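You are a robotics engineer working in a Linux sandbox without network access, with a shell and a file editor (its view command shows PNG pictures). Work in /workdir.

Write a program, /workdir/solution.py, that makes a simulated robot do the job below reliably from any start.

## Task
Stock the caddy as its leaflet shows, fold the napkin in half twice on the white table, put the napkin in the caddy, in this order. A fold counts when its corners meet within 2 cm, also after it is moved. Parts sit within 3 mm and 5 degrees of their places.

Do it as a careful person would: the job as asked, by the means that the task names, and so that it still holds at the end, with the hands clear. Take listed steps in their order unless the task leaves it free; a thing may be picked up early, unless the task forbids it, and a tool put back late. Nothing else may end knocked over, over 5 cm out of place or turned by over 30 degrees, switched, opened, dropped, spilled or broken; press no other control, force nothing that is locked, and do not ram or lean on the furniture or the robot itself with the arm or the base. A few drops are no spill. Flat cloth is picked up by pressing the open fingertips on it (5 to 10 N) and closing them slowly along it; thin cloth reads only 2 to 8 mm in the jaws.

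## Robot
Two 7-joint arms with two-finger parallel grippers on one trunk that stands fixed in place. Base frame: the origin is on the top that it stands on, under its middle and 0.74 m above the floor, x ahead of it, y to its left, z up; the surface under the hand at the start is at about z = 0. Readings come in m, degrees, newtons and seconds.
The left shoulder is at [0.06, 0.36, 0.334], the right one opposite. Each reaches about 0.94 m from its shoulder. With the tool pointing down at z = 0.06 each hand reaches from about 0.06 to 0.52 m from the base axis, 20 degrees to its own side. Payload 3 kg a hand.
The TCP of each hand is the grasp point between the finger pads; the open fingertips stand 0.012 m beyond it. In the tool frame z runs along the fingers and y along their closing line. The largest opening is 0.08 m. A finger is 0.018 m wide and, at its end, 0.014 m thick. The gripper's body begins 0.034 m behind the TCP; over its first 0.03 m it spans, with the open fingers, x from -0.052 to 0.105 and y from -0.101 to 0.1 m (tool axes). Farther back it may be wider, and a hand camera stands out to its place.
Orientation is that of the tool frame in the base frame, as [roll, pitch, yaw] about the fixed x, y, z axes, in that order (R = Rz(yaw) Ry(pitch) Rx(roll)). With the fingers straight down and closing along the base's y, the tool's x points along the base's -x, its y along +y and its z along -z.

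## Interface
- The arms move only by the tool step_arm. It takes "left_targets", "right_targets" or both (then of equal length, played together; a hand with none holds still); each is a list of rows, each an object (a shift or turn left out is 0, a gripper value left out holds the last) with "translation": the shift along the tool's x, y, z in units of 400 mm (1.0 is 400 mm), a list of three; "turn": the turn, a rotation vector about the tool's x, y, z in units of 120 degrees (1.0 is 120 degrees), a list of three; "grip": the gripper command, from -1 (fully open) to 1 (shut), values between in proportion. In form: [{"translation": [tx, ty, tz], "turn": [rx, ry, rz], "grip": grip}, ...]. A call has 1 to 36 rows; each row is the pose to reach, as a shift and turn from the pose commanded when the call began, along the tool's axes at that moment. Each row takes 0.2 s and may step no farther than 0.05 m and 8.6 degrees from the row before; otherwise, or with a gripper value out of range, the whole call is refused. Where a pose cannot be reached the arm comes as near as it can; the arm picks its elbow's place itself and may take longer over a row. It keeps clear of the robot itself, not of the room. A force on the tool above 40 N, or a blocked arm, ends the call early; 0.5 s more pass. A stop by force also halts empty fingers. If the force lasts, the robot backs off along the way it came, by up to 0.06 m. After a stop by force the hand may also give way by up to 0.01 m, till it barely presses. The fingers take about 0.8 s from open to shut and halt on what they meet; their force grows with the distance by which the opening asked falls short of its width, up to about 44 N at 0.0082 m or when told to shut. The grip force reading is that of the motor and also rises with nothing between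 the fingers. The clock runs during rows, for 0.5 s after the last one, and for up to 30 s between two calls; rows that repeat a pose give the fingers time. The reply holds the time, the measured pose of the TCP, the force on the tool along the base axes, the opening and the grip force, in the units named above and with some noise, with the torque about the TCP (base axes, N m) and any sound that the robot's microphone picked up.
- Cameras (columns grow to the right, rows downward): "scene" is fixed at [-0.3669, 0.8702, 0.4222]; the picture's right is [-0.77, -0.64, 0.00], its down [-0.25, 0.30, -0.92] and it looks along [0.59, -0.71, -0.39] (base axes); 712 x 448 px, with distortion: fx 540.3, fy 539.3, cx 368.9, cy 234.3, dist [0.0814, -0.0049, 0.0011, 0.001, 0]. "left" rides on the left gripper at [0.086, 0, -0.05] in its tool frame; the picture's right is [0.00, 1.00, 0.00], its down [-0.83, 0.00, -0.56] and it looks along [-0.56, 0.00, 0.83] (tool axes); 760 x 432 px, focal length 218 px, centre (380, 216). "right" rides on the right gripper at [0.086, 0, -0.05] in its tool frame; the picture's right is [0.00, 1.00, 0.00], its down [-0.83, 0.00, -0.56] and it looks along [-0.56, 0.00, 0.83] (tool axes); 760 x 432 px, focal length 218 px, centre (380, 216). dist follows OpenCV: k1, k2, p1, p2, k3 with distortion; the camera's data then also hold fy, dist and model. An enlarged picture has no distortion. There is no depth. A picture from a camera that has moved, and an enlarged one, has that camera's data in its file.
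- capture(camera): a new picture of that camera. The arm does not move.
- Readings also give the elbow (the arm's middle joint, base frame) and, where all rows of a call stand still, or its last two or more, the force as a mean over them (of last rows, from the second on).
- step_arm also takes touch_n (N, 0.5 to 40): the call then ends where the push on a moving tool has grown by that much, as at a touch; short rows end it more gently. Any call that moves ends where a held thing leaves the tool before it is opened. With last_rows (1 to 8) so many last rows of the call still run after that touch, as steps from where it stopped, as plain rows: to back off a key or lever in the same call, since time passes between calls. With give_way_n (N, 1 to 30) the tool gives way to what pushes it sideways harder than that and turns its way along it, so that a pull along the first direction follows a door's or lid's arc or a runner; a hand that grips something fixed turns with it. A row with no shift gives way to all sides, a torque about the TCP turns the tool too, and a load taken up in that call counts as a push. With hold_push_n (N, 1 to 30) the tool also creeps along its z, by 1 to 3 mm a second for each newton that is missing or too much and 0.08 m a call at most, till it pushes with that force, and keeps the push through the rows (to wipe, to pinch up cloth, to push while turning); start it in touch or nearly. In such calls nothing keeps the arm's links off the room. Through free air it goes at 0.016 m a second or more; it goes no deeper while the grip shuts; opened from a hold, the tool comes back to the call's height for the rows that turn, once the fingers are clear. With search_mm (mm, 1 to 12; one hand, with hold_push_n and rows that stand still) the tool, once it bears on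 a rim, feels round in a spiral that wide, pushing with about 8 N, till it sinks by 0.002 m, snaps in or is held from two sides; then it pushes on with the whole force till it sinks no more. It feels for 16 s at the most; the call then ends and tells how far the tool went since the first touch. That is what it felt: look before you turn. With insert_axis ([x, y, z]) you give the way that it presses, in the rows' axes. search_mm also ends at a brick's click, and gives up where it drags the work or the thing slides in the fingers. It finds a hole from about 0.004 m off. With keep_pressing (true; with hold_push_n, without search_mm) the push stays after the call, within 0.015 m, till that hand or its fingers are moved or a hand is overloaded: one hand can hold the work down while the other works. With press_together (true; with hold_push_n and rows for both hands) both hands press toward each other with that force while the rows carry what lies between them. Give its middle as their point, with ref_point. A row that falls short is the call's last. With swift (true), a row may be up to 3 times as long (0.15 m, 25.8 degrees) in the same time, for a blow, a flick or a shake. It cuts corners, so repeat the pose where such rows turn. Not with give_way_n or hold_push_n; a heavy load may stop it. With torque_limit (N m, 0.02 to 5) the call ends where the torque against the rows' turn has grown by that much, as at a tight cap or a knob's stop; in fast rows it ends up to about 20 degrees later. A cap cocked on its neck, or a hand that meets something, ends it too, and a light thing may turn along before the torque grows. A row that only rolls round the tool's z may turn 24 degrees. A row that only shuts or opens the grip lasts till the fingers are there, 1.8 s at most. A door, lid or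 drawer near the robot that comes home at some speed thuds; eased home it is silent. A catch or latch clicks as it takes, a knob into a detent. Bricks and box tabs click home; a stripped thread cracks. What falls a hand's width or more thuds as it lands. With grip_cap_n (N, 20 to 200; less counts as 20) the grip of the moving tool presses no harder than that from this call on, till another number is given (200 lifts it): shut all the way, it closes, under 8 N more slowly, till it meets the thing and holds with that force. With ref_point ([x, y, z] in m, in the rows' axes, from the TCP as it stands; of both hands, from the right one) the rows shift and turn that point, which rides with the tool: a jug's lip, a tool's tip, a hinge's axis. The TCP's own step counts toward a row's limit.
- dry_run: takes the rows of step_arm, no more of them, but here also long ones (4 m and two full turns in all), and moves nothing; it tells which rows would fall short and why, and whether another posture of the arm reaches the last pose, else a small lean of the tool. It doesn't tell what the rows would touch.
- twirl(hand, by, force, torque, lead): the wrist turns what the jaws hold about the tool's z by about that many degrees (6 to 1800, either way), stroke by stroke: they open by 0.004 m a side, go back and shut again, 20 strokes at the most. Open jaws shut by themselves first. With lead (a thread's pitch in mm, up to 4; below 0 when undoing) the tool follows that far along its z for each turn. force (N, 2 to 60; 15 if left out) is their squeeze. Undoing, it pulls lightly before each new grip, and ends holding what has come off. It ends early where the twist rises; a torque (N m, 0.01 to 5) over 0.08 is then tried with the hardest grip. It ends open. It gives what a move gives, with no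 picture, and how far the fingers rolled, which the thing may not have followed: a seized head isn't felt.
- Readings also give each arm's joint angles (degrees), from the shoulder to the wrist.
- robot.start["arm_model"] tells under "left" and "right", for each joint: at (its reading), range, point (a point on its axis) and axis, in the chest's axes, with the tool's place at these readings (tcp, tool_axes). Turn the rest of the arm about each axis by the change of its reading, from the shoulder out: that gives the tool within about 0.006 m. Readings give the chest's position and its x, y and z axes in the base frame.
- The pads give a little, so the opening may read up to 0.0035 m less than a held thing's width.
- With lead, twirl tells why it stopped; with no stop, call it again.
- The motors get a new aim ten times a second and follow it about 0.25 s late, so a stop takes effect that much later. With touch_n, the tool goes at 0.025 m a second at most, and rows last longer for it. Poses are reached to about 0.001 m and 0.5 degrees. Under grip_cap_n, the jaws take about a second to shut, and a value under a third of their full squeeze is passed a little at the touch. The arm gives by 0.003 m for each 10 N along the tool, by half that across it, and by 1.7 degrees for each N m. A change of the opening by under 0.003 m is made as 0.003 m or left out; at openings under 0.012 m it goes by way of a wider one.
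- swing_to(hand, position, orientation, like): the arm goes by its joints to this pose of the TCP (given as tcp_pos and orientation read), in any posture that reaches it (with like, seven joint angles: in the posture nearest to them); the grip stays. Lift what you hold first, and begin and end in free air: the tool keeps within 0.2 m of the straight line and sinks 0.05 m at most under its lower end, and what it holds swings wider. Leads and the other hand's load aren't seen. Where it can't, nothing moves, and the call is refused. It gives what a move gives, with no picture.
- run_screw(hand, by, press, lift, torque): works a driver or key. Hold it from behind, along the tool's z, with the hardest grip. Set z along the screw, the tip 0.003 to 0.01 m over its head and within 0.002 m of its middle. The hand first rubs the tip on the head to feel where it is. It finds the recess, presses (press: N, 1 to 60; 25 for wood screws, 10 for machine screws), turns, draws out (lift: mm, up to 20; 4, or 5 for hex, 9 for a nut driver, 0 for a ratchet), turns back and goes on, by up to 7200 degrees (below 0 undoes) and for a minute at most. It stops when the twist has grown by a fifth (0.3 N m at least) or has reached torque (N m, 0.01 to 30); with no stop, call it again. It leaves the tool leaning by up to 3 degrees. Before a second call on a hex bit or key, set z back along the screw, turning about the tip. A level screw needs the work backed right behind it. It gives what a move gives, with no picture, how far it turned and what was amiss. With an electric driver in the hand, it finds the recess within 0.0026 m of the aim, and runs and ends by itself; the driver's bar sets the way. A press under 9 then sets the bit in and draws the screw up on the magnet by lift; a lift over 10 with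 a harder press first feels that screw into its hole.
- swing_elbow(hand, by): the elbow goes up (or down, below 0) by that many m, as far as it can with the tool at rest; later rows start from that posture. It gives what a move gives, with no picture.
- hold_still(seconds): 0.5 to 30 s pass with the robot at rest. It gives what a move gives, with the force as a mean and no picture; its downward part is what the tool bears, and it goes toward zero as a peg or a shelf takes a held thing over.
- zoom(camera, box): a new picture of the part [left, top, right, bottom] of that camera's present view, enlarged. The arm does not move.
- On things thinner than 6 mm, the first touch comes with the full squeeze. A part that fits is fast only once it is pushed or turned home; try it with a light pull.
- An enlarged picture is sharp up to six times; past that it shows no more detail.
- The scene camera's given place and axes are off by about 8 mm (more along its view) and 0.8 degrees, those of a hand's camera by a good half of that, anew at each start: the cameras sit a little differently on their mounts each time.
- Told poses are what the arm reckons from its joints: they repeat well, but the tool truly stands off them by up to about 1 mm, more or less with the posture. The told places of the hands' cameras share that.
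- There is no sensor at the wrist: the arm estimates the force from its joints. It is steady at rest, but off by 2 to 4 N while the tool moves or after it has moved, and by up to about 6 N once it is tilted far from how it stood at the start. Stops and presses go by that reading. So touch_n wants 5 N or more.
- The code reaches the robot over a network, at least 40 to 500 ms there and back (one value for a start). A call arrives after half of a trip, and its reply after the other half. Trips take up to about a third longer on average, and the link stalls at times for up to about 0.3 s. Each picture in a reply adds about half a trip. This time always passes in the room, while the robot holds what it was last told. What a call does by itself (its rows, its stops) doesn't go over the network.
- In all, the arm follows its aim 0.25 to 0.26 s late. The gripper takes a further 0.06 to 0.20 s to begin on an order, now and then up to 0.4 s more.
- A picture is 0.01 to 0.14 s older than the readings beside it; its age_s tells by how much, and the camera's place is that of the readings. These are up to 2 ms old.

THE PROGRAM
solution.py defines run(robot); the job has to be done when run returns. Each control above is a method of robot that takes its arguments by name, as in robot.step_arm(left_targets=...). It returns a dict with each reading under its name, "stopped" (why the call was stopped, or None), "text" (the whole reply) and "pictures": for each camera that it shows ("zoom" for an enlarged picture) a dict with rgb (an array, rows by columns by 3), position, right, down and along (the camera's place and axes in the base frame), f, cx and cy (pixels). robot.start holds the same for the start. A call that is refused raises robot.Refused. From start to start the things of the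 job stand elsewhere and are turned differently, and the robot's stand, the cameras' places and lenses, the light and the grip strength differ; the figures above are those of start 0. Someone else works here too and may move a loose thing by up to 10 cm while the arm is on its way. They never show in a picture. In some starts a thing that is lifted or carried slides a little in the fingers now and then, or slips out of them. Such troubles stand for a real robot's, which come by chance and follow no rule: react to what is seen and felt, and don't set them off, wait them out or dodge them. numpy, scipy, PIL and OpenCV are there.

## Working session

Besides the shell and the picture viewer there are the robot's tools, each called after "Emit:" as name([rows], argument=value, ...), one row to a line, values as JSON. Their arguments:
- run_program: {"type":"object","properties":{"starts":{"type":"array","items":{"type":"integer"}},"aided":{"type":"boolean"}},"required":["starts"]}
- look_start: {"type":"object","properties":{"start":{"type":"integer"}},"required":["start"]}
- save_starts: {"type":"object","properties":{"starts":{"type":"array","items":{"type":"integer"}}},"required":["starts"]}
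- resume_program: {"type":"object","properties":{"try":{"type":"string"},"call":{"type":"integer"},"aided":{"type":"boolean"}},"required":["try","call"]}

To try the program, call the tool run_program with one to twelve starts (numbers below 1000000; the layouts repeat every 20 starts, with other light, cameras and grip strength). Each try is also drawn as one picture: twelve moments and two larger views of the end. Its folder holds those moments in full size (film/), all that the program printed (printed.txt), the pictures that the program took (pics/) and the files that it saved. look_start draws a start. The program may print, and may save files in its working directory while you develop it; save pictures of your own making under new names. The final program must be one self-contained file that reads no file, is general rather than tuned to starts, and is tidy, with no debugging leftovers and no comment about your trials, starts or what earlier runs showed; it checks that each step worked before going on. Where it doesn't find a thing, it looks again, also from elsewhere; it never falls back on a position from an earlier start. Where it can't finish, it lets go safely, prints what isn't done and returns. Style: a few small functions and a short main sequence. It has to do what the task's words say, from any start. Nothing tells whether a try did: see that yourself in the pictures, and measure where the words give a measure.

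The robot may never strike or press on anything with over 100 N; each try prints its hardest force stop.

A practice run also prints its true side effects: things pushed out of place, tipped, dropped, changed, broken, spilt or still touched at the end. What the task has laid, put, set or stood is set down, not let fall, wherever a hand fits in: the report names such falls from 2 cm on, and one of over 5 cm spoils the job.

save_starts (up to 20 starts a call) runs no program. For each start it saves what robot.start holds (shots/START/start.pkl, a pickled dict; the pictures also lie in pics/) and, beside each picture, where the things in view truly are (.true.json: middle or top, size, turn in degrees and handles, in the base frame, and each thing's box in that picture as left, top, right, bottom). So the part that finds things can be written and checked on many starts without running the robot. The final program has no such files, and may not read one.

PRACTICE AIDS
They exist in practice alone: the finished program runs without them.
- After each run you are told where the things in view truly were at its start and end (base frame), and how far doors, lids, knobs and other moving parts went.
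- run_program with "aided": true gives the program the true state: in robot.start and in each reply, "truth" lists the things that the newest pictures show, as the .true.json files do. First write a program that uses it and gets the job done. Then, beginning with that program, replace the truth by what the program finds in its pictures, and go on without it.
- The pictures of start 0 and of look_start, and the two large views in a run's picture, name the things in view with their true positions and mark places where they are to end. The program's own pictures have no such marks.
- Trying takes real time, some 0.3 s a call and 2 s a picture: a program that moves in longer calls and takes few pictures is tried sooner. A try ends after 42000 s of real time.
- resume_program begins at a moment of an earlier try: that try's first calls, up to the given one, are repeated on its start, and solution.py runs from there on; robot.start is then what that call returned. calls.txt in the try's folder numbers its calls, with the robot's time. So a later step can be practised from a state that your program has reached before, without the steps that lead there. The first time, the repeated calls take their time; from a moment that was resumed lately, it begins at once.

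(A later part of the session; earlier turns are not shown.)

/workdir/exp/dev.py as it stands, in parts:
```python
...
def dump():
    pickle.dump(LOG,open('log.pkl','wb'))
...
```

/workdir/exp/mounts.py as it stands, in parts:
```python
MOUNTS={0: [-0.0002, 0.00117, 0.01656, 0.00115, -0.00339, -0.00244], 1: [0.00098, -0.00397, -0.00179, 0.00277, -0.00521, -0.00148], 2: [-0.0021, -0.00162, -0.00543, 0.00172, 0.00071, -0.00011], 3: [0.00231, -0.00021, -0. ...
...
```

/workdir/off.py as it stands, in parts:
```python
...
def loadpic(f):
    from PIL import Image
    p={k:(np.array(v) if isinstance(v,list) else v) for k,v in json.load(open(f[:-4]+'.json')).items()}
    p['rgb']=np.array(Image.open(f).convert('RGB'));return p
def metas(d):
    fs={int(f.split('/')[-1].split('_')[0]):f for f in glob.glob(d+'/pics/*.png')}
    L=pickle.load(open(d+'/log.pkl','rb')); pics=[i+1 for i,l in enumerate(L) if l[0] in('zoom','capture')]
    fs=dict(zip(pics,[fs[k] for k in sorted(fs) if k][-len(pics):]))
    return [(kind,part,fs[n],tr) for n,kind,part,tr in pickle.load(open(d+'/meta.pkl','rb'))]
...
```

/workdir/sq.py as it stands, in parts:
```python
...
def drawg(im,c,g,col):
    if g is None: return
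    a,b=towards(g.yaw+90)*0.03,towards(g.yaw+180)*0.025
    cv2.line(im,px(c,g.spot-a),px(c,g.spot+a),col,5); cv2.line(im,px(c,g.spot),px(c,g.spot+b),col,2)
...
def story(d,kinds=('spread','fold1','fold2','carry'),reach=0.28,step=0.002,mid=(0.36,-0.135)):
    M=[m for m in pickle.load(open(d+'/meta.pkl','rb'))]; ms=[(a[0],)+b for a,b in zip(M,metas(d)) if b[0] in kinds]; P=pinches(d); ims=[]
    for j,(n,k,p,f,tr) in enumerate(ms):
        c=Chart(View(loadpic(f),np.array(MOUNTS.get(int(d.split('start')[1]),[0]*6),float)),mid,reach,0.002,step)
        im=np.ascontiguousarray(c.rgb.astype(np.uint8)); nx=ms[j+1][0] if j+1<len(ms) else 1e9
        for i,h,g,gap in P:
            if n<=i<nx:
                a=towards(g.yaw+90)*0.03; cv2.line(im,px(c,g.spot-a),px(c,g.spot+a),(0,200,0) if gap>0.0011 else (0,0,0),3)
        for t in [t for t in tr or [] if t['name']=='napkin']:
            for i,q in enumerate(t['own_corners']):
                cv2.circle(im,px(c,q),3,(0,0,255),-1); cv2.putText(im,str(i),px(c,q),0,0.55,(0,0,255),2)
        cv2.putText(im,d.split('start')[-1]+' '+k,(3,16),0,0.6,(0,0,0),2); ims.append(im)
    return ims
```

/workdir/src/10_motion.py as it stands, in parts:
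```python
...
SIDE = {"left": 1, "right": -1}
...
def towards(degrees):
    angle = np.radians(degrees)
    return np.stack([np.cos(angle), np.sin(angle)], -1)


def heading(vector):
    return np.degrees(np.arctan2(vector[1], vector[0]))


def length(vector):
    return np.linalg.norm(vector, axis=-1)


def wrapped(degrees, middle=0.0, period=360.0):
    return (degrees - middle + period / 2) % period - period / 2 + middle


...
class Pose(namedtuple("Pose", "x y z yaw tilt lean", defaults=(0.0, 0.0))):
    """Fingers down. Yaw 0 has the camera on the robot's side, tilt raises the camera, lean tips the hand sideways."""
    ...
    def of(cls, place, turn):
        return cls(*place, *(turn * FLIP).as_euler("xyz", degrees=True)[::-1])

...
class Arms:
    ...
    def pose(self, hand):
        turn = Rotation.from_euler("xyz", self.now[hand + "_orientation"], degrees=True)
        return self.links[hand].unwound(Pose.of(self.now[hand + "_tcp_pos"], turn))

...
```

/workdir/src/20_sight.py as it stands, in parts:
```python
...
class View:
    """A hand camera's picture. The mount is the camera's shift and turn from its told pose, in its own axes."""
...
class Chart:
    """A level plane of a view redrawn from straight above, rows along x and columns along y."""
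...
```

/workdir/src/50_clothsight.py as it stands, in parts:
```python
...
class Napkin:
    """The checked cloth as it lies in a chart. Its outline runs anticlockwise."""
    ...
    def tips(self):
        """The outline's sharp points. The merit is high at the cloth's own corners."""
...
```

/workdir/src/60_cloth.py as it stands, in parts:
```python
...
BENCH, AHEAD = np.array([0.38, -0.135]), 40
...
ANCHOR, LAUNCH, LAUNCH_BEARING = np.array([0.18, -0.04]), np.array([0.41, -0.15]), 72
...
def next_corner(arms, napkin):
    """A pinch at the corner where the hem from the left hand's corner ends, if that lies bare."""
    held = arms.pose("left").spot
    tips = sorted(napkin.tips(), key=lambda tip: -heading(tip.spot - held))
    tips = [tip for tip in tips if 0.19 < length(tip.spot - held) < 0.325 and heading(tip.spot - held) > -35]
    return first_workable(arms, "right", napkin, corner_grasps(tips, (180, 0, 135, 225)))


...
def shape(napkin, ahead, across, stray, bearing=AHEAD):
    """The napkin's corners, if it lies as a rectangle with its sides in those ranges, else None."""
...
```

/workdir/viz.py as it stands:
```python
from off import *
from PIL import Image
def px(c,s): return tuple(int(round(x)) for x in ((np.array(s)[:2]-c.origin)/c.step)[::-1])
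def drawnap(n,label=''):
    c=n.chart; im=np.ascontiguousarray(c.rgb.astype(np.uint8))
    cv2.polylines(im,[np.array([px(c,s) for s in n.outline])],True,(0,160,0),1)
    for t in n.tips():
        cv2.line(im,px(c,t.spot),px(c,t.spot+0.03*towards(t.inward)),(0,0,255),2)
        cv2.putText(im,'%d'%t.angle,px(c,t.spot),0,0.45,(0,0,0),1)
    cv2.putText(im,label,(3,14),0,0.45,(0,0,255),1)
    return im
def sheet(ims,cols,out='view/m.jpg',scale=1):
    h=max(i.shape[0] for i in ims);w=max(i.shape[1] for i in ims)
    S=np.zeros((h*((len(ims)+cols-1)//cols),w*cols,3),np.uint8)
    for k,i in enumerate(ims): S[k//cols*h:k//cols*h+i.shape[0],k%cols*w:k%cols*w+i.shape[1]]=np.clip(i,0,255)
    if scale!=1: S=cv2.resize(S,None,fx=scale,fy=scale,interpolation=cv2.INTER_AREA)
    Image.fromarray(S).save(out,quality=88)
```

View /workdir/view/m.jpg

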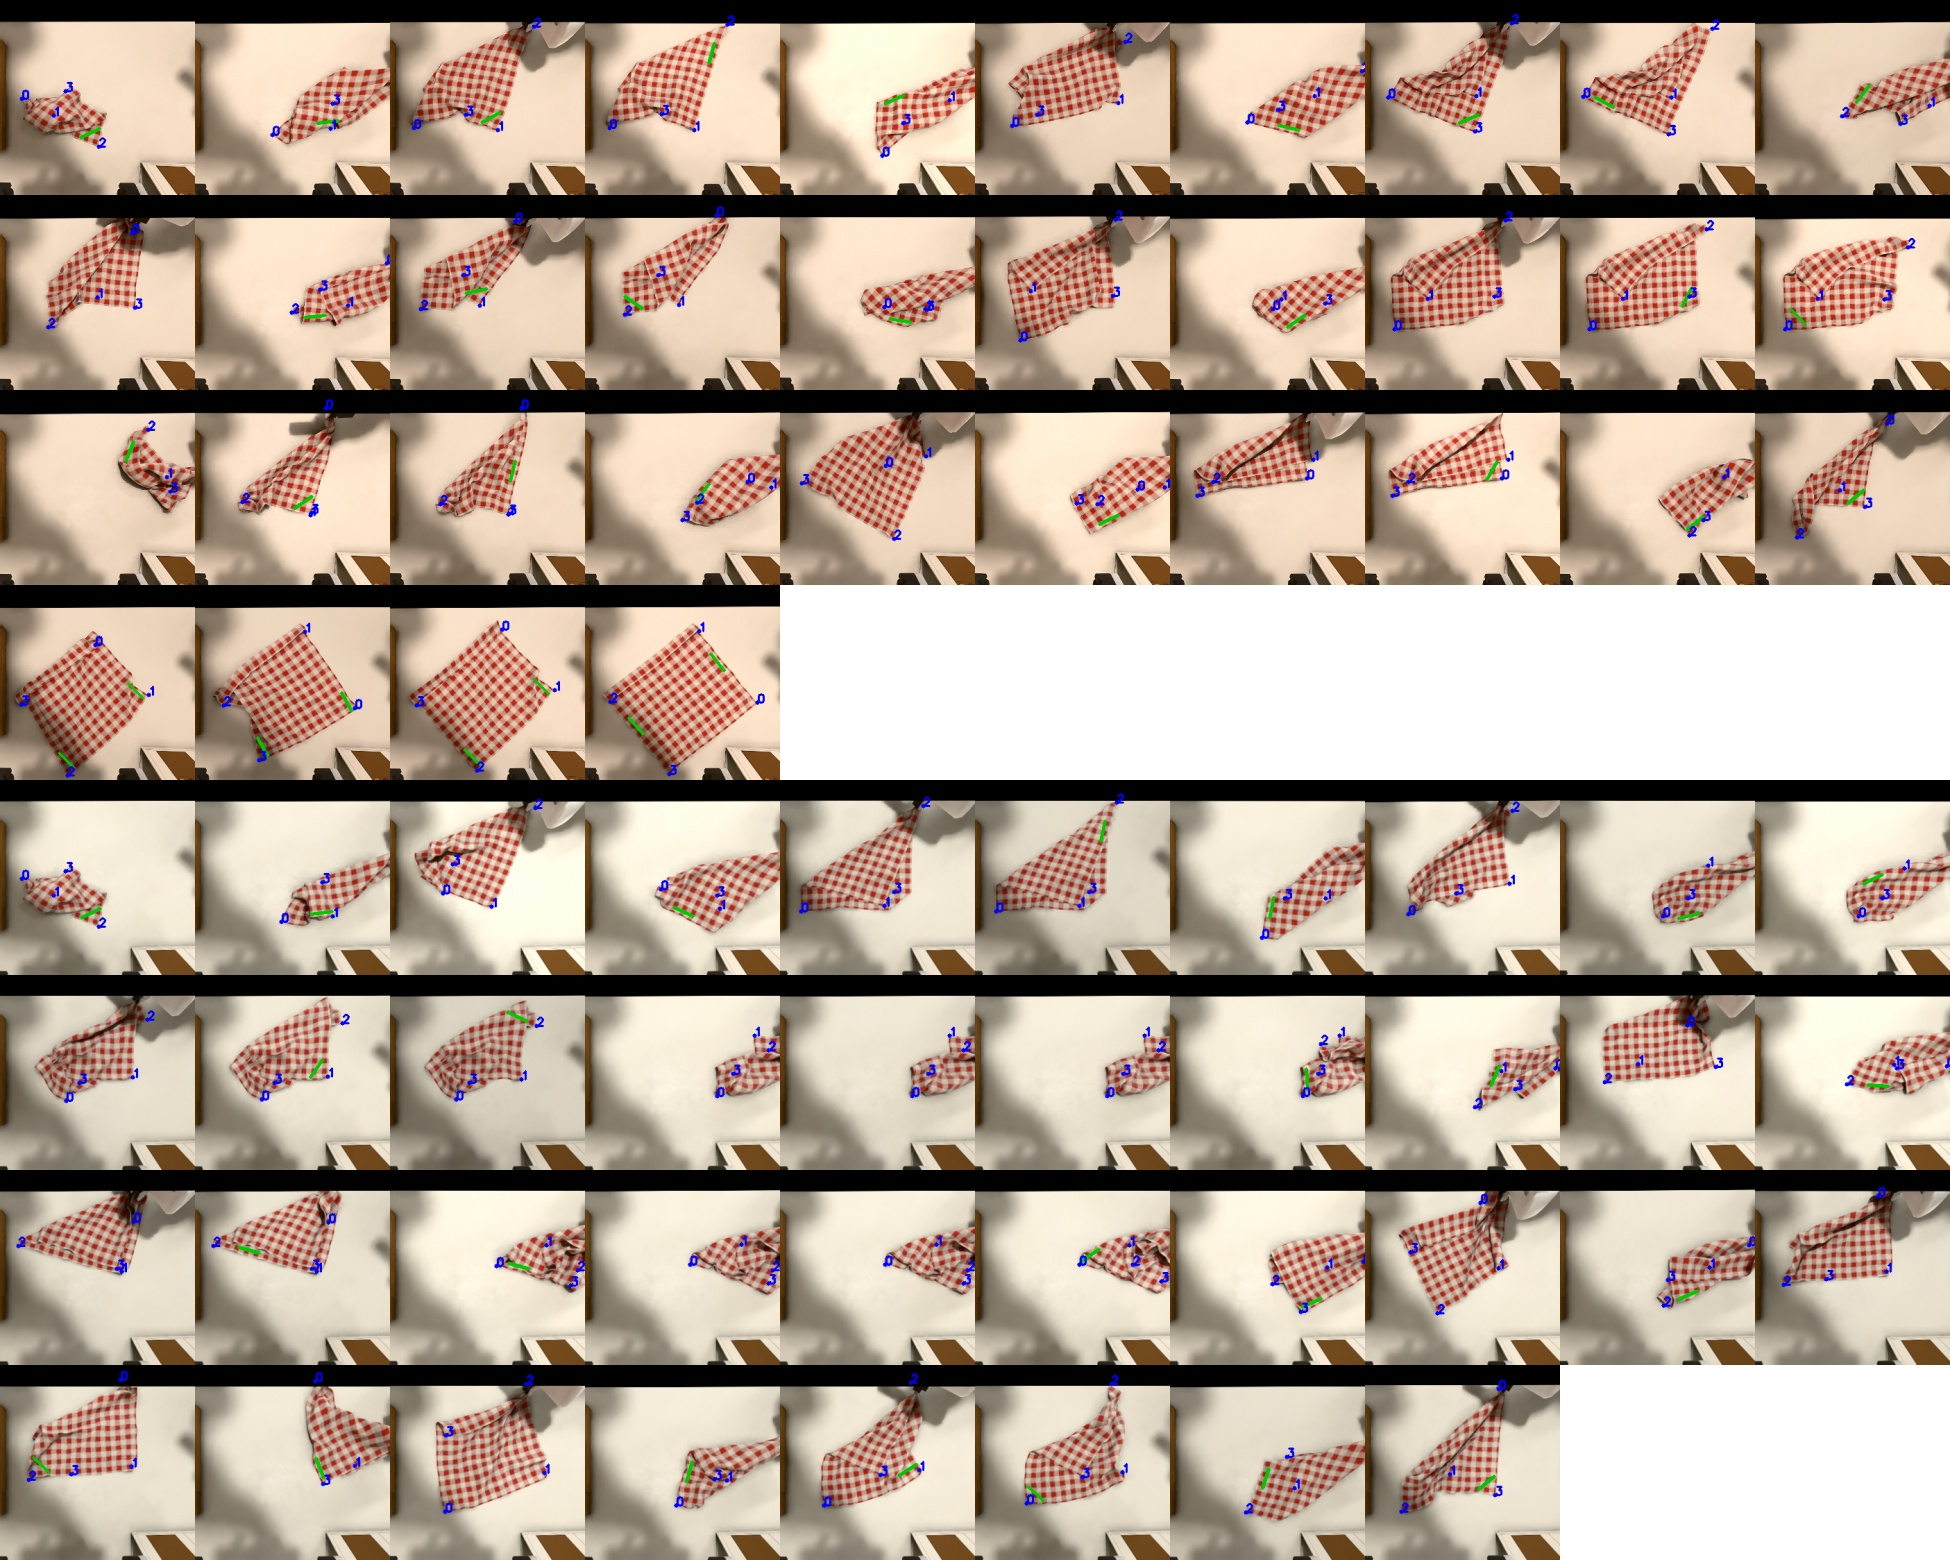

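```bash
cd /workdir && cat > ps.py <<'E'
from sq import *
import sys
def table(run):
    out=[]
    for d in sorted(glob.glob(f'runs/{run}_*')):
        try: L=pickle.load(open(d+'/log.pkl','rb'))
        except Exception: continue
        i=0
        while i<len(L):
            n,kw,now=L[i]
            if n=='step_arm' and kw.get('hold_push_n')==8 and 'insert_axis' in kw:
                b=L[i-1][2]; j=i
                # end of the pinch: last grip-only call
                while j+1<len(L) and L[j+1][0]=='step_arm' and all(max(abs(x) for r in v for x in r['translation'])<0.02 and v[-1].get('grip',1)>0.4 for k,v in L[j+1][1].items() if 'targets' in k): j+=1
                t=[t for t in b.get('truth',[]) if t['name']=='napkin']
                for h in SIDE:
                    if h+'_targets' in kw and t:
                        P=Pose.of(b[h+'_tcp_pos'],Rotation.from_euler('xyz',b[h+'_orientation'],degrees=True))
                        c=np.array(t[0]['own_corners']); k=length(c[:,:2]-P.spot).argmin()
                        rel=abs(wrapped(heading(P.spot-c[k,:2])-P.yaw,0,180))
                        out.append((d.split('start')[1],round(b['time_s']),h,k,int(1000*length(c[k,:2]-P.spot)),int(rel),int(P.tilt),L[j][2][h+'_finger_gap'],len([x for x in kw if 'targets' in x])))
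                i=j
            i+=1
    return out
if __name__=='__main__':
    T=sum((table(r) for r in sys.argv[1:]),[])
    from collections import Counter
    C=Counter()
    for s,t,h,k,dist,rel,tilt,gap,n in T:
        kind='far' if dist>62 else ('diag%d'%(k%2) if rel<15 else 'hem%d'%(k%2))
        C[(kind,h,n,'ok' if gap>0.0011 else 'FAIL')]+=1
        if gap<=0.0011: print(s,t,h,k,dist,rel,tilt,gap,n)
    for k in sorted(C): print(k,C[k])
E
python3 ps.py 094 079
```

```text
42 275 right 3 53 18 0 0.0 1
44 256 right 1 40 4 0 0.0 1
44 381 right 3 41 8 0 0.0 1
44 512 right 1 41 1 23 0.0 1
44 646 left 3 6 55 0 0.0 1
44 736 right 3 38 3 1 0.0 1
45 437 right 3 51 9 0 0.0 1
45 495 left 1 40 1 0 0.0 1
46 401 right 1 41 1 0 0.0 1
46 521 left 3 40 0 0 0.0 1
46 624 right 3 42 4 0 0.0 1
46 645 left 2 88 62 0 0.0 1
46 766 right 2 57 57 0 0.0 1
47 473 left 1 44 5 0 0.0 1
47 553 right 1 41 2 0 0.0 1
47 874 right 3 29 34 0 0.0 1
48 273 right 3 59 54 1 0.0011 1
48 326 right 1 42 0 0 0.0 1
48 432 right 2 103 83 0 0.0 1
48 450 right 3 74 21 3 0.0 1
48 584 right 3 21 33 0 0.0 1
51 266 right 1 40 0 0 0.0 1
51 970 right 0 70 24 0 0.0 1
53 265 right 1 43 2 0 0.0 1
10 440 left 1 36 1 0 0.0 1
10 607 left 1 43 17 0 0.0 1
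12 125 left 1 44 53 0 0.0 2
12 180 left 1 42 7 0 0.0 1
12 357 left 1 42 3 0 0.0 1
16 349 left 1 44 0 0 0.0 1
2 181 left 1 35 0 0 0.0 1
3 153 left 3 30 6 0 0.0 1
3 252 left 2 36 79 0 0.0 1
6 284 left 0 132 46 0 0.0 1
7 137 right 1 93 83 23 0.0 1
9 245 left 0 131 52 0 0.0 1
('diag0', 'left', 1, 'ok') 43
('diag0', 'right', 1, 'ok') 6
('diag0', 'right', 2, 'ok') 1
('diag1', 'left', 1, 'FAIL') 9
('diag1', 'left', 1, 'ok') 9
('diag1', 'left', 2, 'ok') 3
('diag1', 'right', 1, 'FAIL') 11
('diag1', 'right', 1, 'ok') 16
('diag1', 'right', 2, 'ok') 4
('far', 'left', 1, 'FAIL') 3
('far', 'left', 1, 'ok') 24
('far', 'left', 2, 'ok') 18
('far', 'right', 1, 'FAIL') 4
('far', 'right', 1, 'ok') 83
('far', 'right', 2, 'ok') 19
('hem0', 'left', 1, 'FAIL') 1
('hem0', 'left', 1, 'ok') 13
('hem0', 'left', 2, 'ok') 22
('hem0', 'right', 1, 'FAIL') 1
('hem0', 'right', 1, 'ok') 29
('hem0', 'right', 2, 'ok') 20
('hem1', 'left', 1, 'FAIL') 2
('hem1', 'left', 1, 'ok') 24
('hem1', 'left', 2, 'FAIL') 1
('hem1', 'left', 2, 'ok') 18
('hem1', 'right', 1, 'FAIL') 4
('hem1', 'right', 1, 'ok') 61
('hem1', 'right', 2, 'ok') 18
```

```bash
cd /workdir
cat > an.py <<'E'
from sq import *
import sys,os
class Fake(Arms):
    def __init__(s,now):
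        s.now=now; s.links=LK; s.failed_spots=[]; s.mount=np.zeros(6)
def states(run):
    """all cloth looks: (start, index, napkin, readings, true corners)"""
    f=f'view/states_{run}.pkl'
    if not os.path.exists(f):
        out=[]
        for d in sorted(glob.glob(f'runs/{run}_*')):
            if not os.path.exists(d+'/meta.pkl'): continue
            L=pickle.load(open(d+'/log.pkl','rb')); M=pickle.load(open(d+'/meta.pkl','rb')); s=int(d.split('start')[1])
            for j,(m,(k,p,pf,tr)) in enumerate([x for x in zip(M,metas(d)) if x[1][0]!='survey']):
                t=[t for t in tr or [] if t['name']=='napkin']
                now={a:b for a,b in L[m[0]-1][2].items() if a!='truth'}
                out.append((s,j,k,pf,now,np.array(t[0]['own_corners']) if t else None))
        pickle.dump(out,open(f,'wb'))
    return pickle.load(open(f,'rb'))
def napk(s,pf): return Napkin(Chart(View(loadpic(pf),np.array(MOUNTS.get(s,[0]*6),float)),BENCH,0.3,0.002))
def pic(n,c,label,gs=(),tips=False,size=240,crop=None):
    im=np.ascontiguousarray(n.chart.rgb.astype(np.uint8))
    for g in gs: drawg(im,n.chart,g,(0,200,0))
    if tips:
        for t in n.tips(): cv2.putText(im,'%.2f'%t.merit,px(n.chart,t.spot+0.02*towards(t.inward+180)),0,0.45,(0,0,0),1)
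    if c is not None:
        for i,q in enumerate(c): cv2.circle(im,px(n.chart,q),3,(0,0,255),-1); cv2.putText(im,str(i),px(n.chart,q),0,0.55,(0,0,255),2)
    cv2.putText(im,label,(3,im.shape[0]-8),0,0.6,(0,90,0),2)
    return cv2.resize(im,(size,size),interpolation=cv2.INTER_AREA)
def save(ims,n=8):
    ims=list(ims)
    while len(ims)%n: ims.append(ims[0]*0+255)
    cv2.imwrite('view/m.jpg',np.vstack([np.hstack(ims[i:i+n]) for i in range(0,len(ims),n)])[...,::-1])
if __name__=='__main__':
    ims=[]
    for s,j,k,pf,now,c in states(sys.argv[1]):
        a=Fake(now)
        if a.gap('left')<0.01 and length(a.pose('left').spot-ANCHOR)<0.01:
            n=napk(s,pf); ims.append(pic(n,c,f'{s}/{j}',[next_corner(a,n)],True))
    print(len(ims)); lo=int(sys.argv[2]); save(ims[lo:lo+56])
E
python3 an.py 094 0
```

```text
77
```

View /workdir/view/m.jpg

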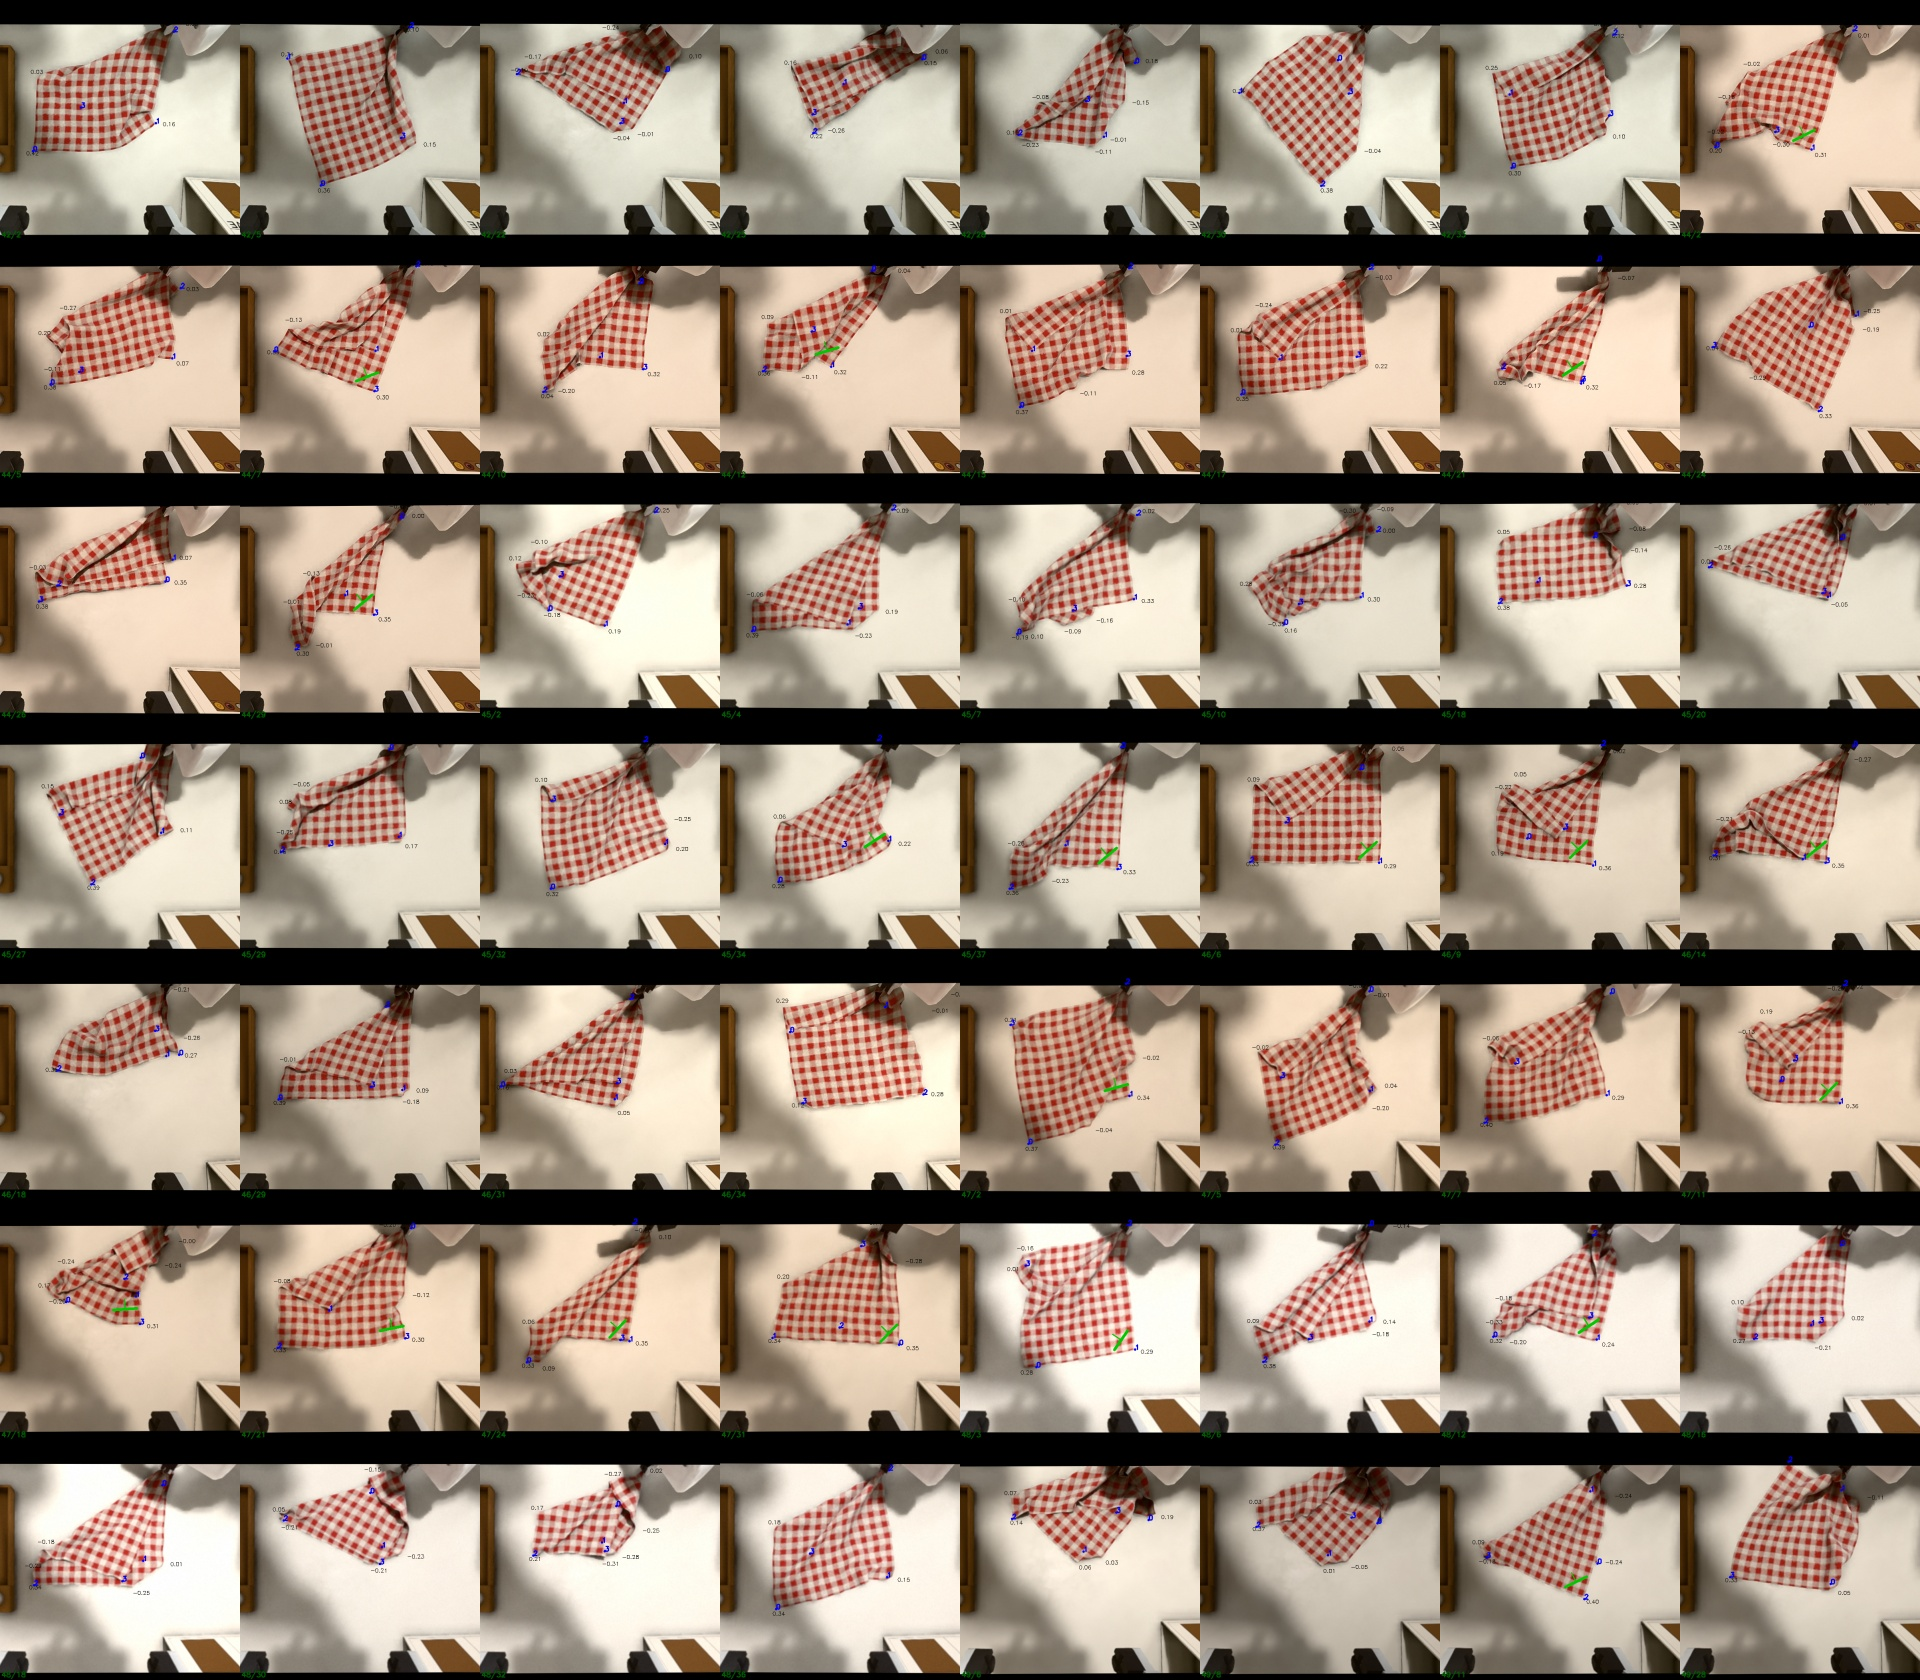

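```bash
cd /workdir && sed -n '/overhang/,/TIME/p' runs/094_start42/printed.txt | cut -c1-180; sed -n '/overhang/,/TIME/p' runs/094_start49/printed.txt | cut -c1-180; cat > fv.py <<'E'
from an import *
ims=[]
for s,j,k,pf,now,c in states(sys.argv[1]):
    if k in sys.argv[2].split(',') and (len(sys.argv)<4 or str(s) in sys.argv[3:]):
        v=View(loadpic(pf),np.array(MOUNTS.get(s,[0]*6),float))
        mid=c[:,:2].mean(0) if k!='fold1' else BENCH
        if k in('close2','tray','fold2','fold3','pinch3'):
            n=Napkin(Chart(v,mid,0.25,0.004),faintest=0.18); mid=n.middle; ch=Chart(v,mid,0.125,c[:,2].min()+0.002,0.0005)
        else: ch=Chart(v,mid,0.25,0.002,0.001)
        im=np.ascontiguousarray(ch.rgb.astype(np.uint8))
        for i,q in enumerate(c): cv2.circle(im,px(ch,q),2,(0,0,255),-1); cv2.putText(im,str(i),px(ch,q),0,0.5,(0,0,255),1)
        cv2.putText(im,f'{s}/{j} {k} {int(1000*cdist(c,c).max())}',(3,16),0,0.6,(0,200,0),2); ims.append(cv2.resize(im,(490,490),interpolation=cv2.INTER_AREA))
save(ims,4)
E
python3 fv.py 094 close2,fold3,tray,fold2
```

```text
   overhang -2.4
   slid [-4, -23] [11, -49] -176
   T fold1 [[-90, 108], [-89, 102], [-55, -219], [-49, -202]] z [ 1  1  1 18] open 0.51 top 0.018
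   A0.50
   fold1 [[-90,108],[-89,102],[-55,-219],[-49,-202]] [ 1  1  1 18] 0.018
   GAPS  {'01': 5, '23': 25}
   shape [162, 339, 166, 327] [4, 4, 1, 1] 4 dg -1
   pinch ('right', [-30, -180], 46, 0, 0.0025, 35) ('left', [88, -171], 46, 33, 0.0034, 35) 514
   pinched [[-86,107],[-86,102],[-41,-182],[-41,-176]] [ 1  1 30 33] 0.033
   down [[-86,110],[-86,103],[-69,63],[-69,71]] [ 1  1 45 46] 0.046
   swept [[-86,109],[-86,103],[-85,99],[-82,109]] [1 1 7 2] 0.022
   brushed [[-86,109],[-86,103],[-87,100],[-82,109]] [1 1 5 2] 0.016
   brushed [[-86,109],[-86,103],[-87,100],[-82,109]] [1 1 5 2] 0.015
   T fold2 [[-86, 109], [-86, 103], [-87, 100], [-82, 109]] z [1 1 5 2] open 0.27 top 0.015
   A0.26
   fold2 [[-86,109],[-86,103],[-87,100],[-82,109]] [1 1 5 2] 0.015
   GAPS  {'01': 5, '02': 9, '03': 4, '12': 5, '13': 7, '23': 10}
   shape [171, 167, 163, 171] [7, 1, 2, 1] 5 dg -8
   T close2 [[-86, 109], [-86, 103], [-87, 100], [-82, 109]] z [1 1 5 2] open 0.27 top 0.015
   GAPS close2 {'01': 5, '02': 9, '03': 4, '12': 5, '13': 7, '23': 10}
   slid [2, 32] [13, -31] -62
CADDY Caddy(x=np.float64(0.3566070029496804), y=np.float64(-0.5169825036456539), angle=np.float64(-0.7240435200258446)) [0.00318, 0.00478, -0.00572, 0.00089, -0.00144, -0.00059]
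   T fold3 [[37, 83], [33, 81], [29, 81], [40, 80]] z [1 1 5 2] open 0.27 top 0.015
   A0.26
   fold3 [[37,83],[33,81],[29,81],[40,80]] [1 1 5 2] 0.015
   GAPS  {'01': 5, '02': 9, '03': 4, '12': 5, '13': 7, '23': 11}
   shape [170, 165, 164, 170] [7, 0, 1, 1] 5 dg -6
   pinch ('right', [-29, -53], -16, 20, 0.0027, 35) 583
   T pinch3 [[39, 89], [34, 86], [32, 86], [41, 86]] z [1 1 5 2] open 0.24 top 0.03
   GAPS  {'01': 5, '02': 9, '03': 3, '12': 4, '13': 6, '23': 9}
   T tray [[-289, -141], [-289, -142], [-312, -151], [-286, -144]] z [ 8  7 11  9] open 0.27 top 0.028
   GAPS TRAY {'01': 1, '02': 24, '03': 4, '12': 25, '13': 3, '23': 26}
   shape [161, 165, 171, 163] [4, 3, 7, 8] 7 dg -1
TIME 595.4 [-0.0362 -0.0224 -0.0126 -0.0251]
   overhang 0.7
   slid [-6, -22] [11, -49] 5
   T fold1 [[74, 123], [50, 102], [95, -212], [97, -211]] z [8 1 2 4] open 0.5 top 0.017
   A0.50
   fold1 [[74,123],[50,102],[95,-212],[97,-211]] [8 1 2 4] 0.017
   GAPS  {'01': 33, '23': 2}
   shape [164, 336, 164, 325] [2, 4, 5, 2] 9 dg -8
   reshut [('right', 0.0054, 3.5)]
   pinch ('right', [-37, -178], 44, 0, 0.0036, 32) ('left', [82, -171], 44, 33, 0.0032, 32) 805
   pinched [[78,119],[52,100],[91,-170],[94,-171]] [5 1 1 3] 0.02
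   down [[79,115],[53,99],[72,74],[75,75]] [11  1 15 17] 0.034
   swept [[79,116],[54,100],[70,103],[71,118]] [ 9  1 25 16] 0.025
   brushed [[78,117],[54,100],[70,112],[71,119]] [ 7  1 19 13] 0.019
   brushed [[78,117],[54,100],[70,112],[72,120]] [ 6  1 18 13] 0.018
   T fold2 [[78, 117], [54, 100], [70, 112], [72, 120]] z [ 6  1 18 13] open 0.26 top 0.019
   A0.26
   fold2 [[78,117],[54,100],[70,112],[72,120]] [ 6  1 18 13] 0.019
   GAPS  {'01': 30, '02': 15, '03': 10, '12': 26, '13': 29, '23': 9}
   shape [170, 168, 171, 162] [2, 2, 3, 1] 9 dg -2
   T close2 [[78, 117], [54, 100], [70, 112], [72, 120]] z [ 6  1 18 13] open 0.26 top 0.019
   GAPS close2 {'01': 30, '02': 15, '03': 10, '12': 26, '13': 29, '23': 9}
   slid [-2, 31] [13, -31] -63
CADDY Caddy(x=np.float64(0.35657624266428706), y=np.float64(-0.5185524001116386), angle=np.float64(-0.31323086780616904)) [-0.00268, 0.00382, -0.00349, 0.00321, 0.00394, 0.00188]
   T fold3 [[126, -64], [100, -49], [118, -59], [125, -57]] z [ 7  1 16 13] open 0.26 top 0.017
   A0.26
   fold3 [[126,-64],[100,-49],[118,-59],[125,-57]] [ 7  1 16 13] 0.017
   GAPS  {'01': 30, '02': 12, '03': 9, '12': 25, '13': 28, '23': 7}
   shape [169, 163, 174, 168] [1, 2, 0, 3] 5 dg 8
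   reshut [('right', 0.0112, 30.2)]
   reshut [('right', 0.0073, 26.6)]
   pinch ('right', [-24, -55], -19, 20, 0.0053, 22) 888
   T pinch3 [[130, -61], [104, -46], [117, -60], [129, -55]] z [ 7  1 15 11] open 0.22 top 0.036
   GAPS  {'01': 31, '02': 15, '03': 7, '12': 23, '13': 28, '23': 14}
   T tray [[-178, -241], [-187, -236], [-190, -252], [-183, -238]] z [15  7 19 19] open 0.26 top 0.029
   GAPS TRAY {'01': 13, '02': 16, '03': 7, '12': 20, '13': 13, '23': 15}
   shape [160, 167, 174, 163] [1, 12, 2, 14] 9 dg 9
TIME 902.2 [-0.0223 -0.0312 -0.0297 -0.012 ]
```

View /workdir/view/m.jpg

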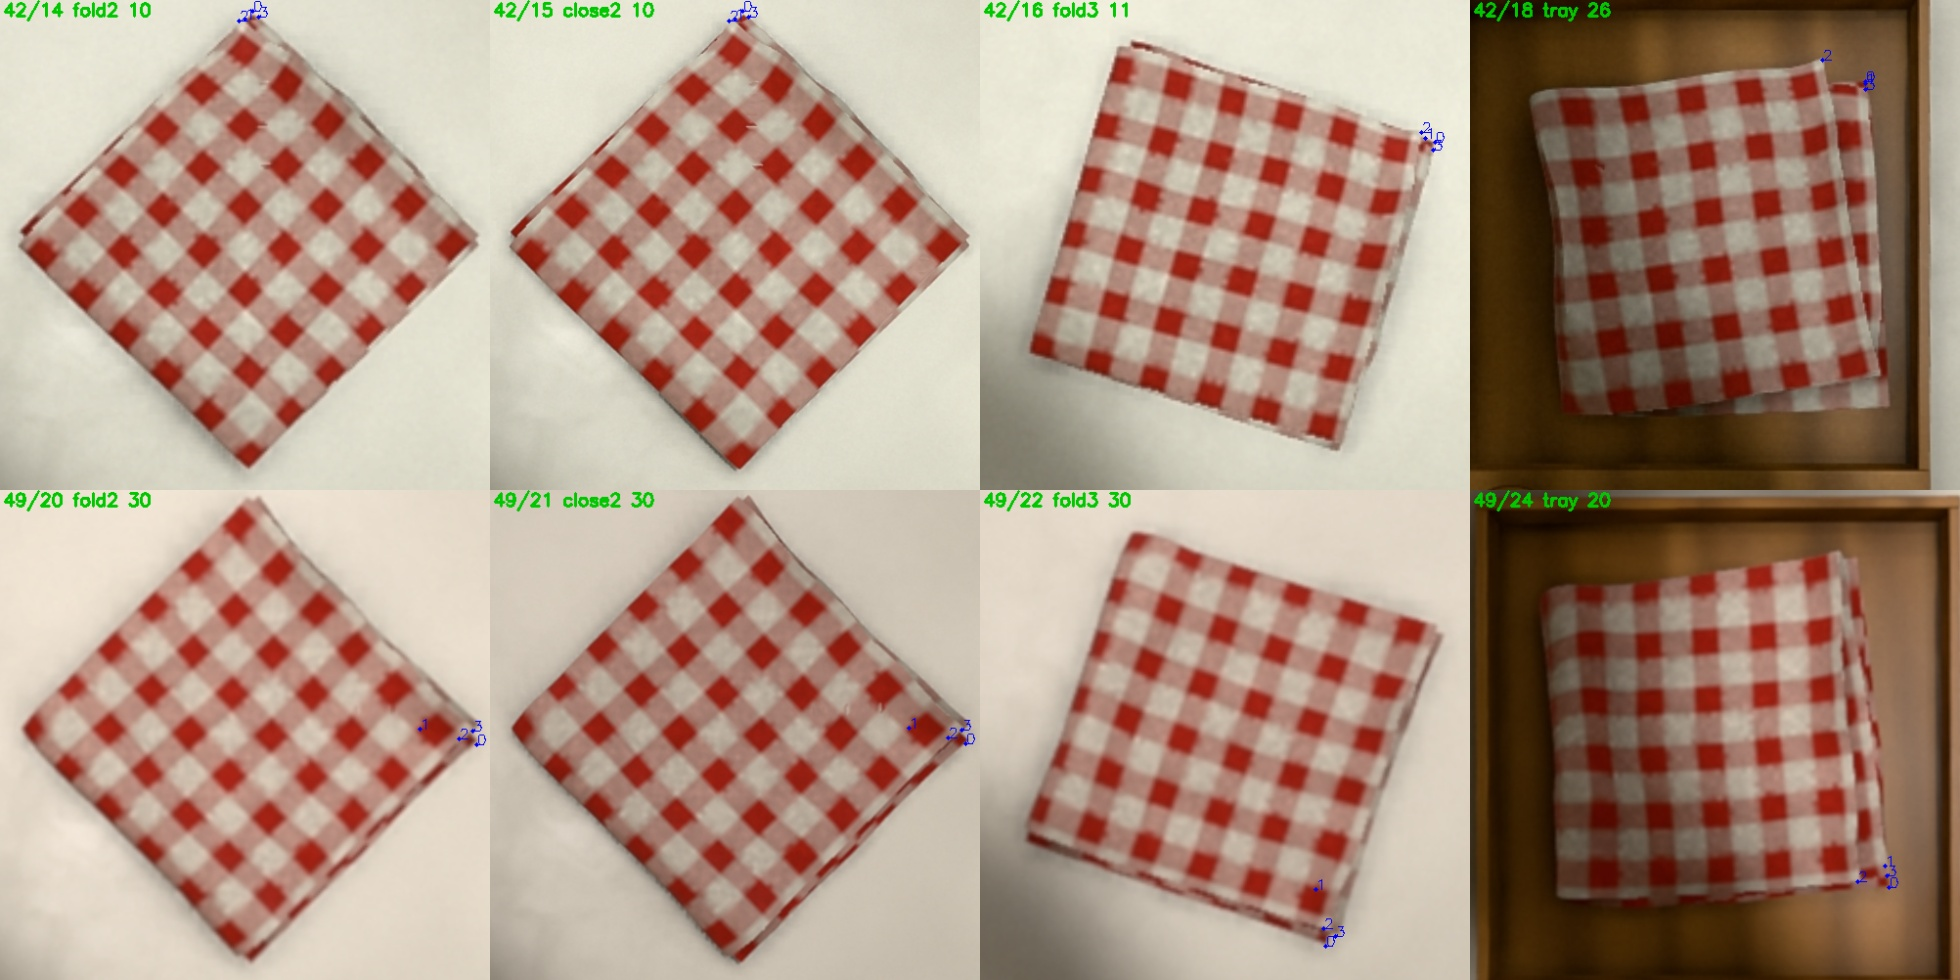

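```bash
cd /workdir
cat > raw.py <<'E'
from an import *
ims=[]
for s,j,k,pf,now,c in states(sys.argv[1]):
    if k in sys.argv[2].split(',') and (len(sys.argv)<4 or str(s) in sys.argv[3:]):
        im=loadpic(pf)['rgb']; im=np.ascontiguousarray(cv2.resize(im,(950,540),interpolation=cv2.INTER_CUBIC)); cv2.putText(im,f'{s}/{j} {k}',(3,26),0,0.9,(0,200,0),2); ims.append(im)
save(ims,2)
E
python3 raw.py 094 pinch3,hang1; python3 - <<'E'
import pickle,numpy as np
for s,t0,t1 in((42,575,592),(49,874,900)):
    L=pickle.load(open(f'/workdir/runs/094_start{s}/log.pkl','rb'))
    for i,(n,kw,now) in enumerate(L):
        if t0<now['time_s']<t1:
            t=[t for t in now.get('truth',[]) if t['name']=='napkin']
            print(i+1,n,now['time_s'],now['right_tcp_pos'],now['right_ft_force'],now['right_finger_gap'],now['right_grasp_force'],(np.round(1000*np.array(t[0]['own_corners'])).astype(int).tolist(),t[0]['top_z']) if t else '',now.get('stopped') or '')
E
```

```text
333 step_arm 575.8 [0.3845, -0.2162, 0.0445] [-0.6, -1.0, 0.3] 0.061 0.1 ([[355, -47, 1], [353, -52, 1], [350, -54, 5], [359, -48, 2]], 0.015) 
334 step_arm 576.6 [0.3857, -0.2174, 0.0215] [-0.1, 0.0, 0.2] 0.061 0.1 ([[355, -47, 1], [353, -52, 1], [350, -54, 5], [359, -48, 2]], 0.015) 
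335 step_arm 580.9 [0.3923, -0.1939, 0.0161] [-1.2, -3.4, 5.5] 0.013 2.4 ([[354, -50, 1], [352, -55, 1], [349, -57, 4], [357, -51, 2]], 0.035) 
336 step_arm 582.9 [0.3914, -0.194, 0.0173] [-0.7, -1.8, -0.4] 0.0027 35.2 ([[353, -42, 1], [351, -47, 1], [349, -49, 5], [356, -43, 2]], 0.03) 
337 capture 582.9 [0.3914, -0.194, 0.0173] [-0.7, -1.8, -0.4] 0.0027 35.2 ([[353, -42, 1], [351, -47, 1], [349, -49, 5], [356, -43, 2]], 0.03) 
338 step_arm 586.2 [0.3299, -0.3465, 0.0497] [0.6, -0.3, 0.1] 0.0027 35.3 ([[286, -199, 1], [285, -205, 1], [275, -213, 5], [290, -200, 2]], 0.06) 
339 step_arm 590.2 [0.328, -0.5665, 0.0325] [-0.8, 0.1, -0.1] 0.0027 35.3 ([[248, -430, 8], [250, -430, 7], [238, -451, 10], [252, -430, 9]], 0.043) 
340 step_arm 591.7 [0.3272, -0.5914, 0.0524] [-0.3, 0.0, -0.4] 0.0405 0.1 ([[249, -429, 8], [250, -429, 7], [238, -451, 11], [253, -429, 9]], 0.028) 
438 step_arm 875.3 [0.3882, -0.2168, 0.0449] [-2.0, 2.9, 1.6] 0.0605 0.0 ([[517, -103, 7], [488, -108, 1], [508, -104, 16], [512, -98, 13]], 0.017) 
439 step_arm 876.2 [0.3884, -0.2161, 0.0212] [-1.8, 2.8, 1.2] 0.0605 0.1 ([[517, -103, 7], [488, -108, 1], [508, -104, 16], [512, -98, 13]], 0.017) 
440 step_arm 880.7 [0.3976, -0.1943, 0.0158] [-2.9, -3.3, 9.2] 0.0143 6.8 ([[517, -104, 6], [487, -109, 1], [509, -107, 15], [511, -99, 12]], 0.046) 
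441 step_arm 882.5 [0.3974, -0.1934, 0.0168] [-3.0, -1.4, 0.8] 0.0112 30.2 ([[517, -104, 6], [487, -109, 1], [509, -107, 15], [512, -99, 13]], 0.043) 
442 step_arm 883.9 [0.3967, -0.1926, 0.017] [-1.8, -1.3, -0.4] 0.0155 0.9 ([[519, -99, 7], [489, -105, 1], [510, -103, 16], [513, -94, 13]], 0.028) 
443 step_arm 885.6 [0.3971, -0.1931, 0.0179] [-2.5, 0.4, 3.5] 0.0073 26.6 ([[519, -99, 7], [489, -105, 1], [508, -105, 16], [513, -94, 12]], 0.034) 
444 step_arm 887.3 [0.3976, -0.1932, 0.0182] [-1.8, 0.9, 0.3] 0.0128 6.1 ([[519, -97, 7], [489, -103, 1], [509, -103, 16], [513, -92, 12]], 0.033) 
445 step_arm 888.4 [0.397, -0.193, 0.0187] [-1.6, 0.3, 2.8] 0.0053 21.8 ([[519, -98, 7], [489, -103, 1], [508, -106, 15], [514, -94, 11]], 0.036) 
446 capture 888.4 [0.397, -0.193, 0.0187] [-1.6, 0.3, 2.8] 0.0053 21.8 ([[519, -98, 7], [489, -103, 1], [508, -106, 15], [514, -94, 11]], 0.036) 
447 step_arm 892.3 [0.3277, -0.3483, 0.0477] [-0.6, 3.0, -0.1] 0.0053 21.4 ([[426, -241, 7], [398, -252, 1], [416, -252, 15], [420, -239, 12]], 0.064) 
448 step_arm 896.4 [0.3285, -0.5685, 0.0319] [-1.3, 1.9, 2.4] 0.0053 21.8 ([[399, -435, 15], [388, -436, 7], [396, -450, 17], [393, -436, 19]], 0.052) 
449 step_arm 898.1 [0.3276, -0.5935, 0.0517] [-0.7, 2.7, 0.5] 0.0401 0.0 ([[399, -434, 15], [388, -436, 7], [396, -450, 19], [393, -435, 19]], 0.029) 
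450 step_arm 899.9 [0.3276, -0.5678, 0.2006] [-1.5, 1.2, 0.4] 0.0401 0.1 ([[399, -434, 15], [388, -436, 7], [396, -450, 19], [393, -435, 19]], 0.029) 
```

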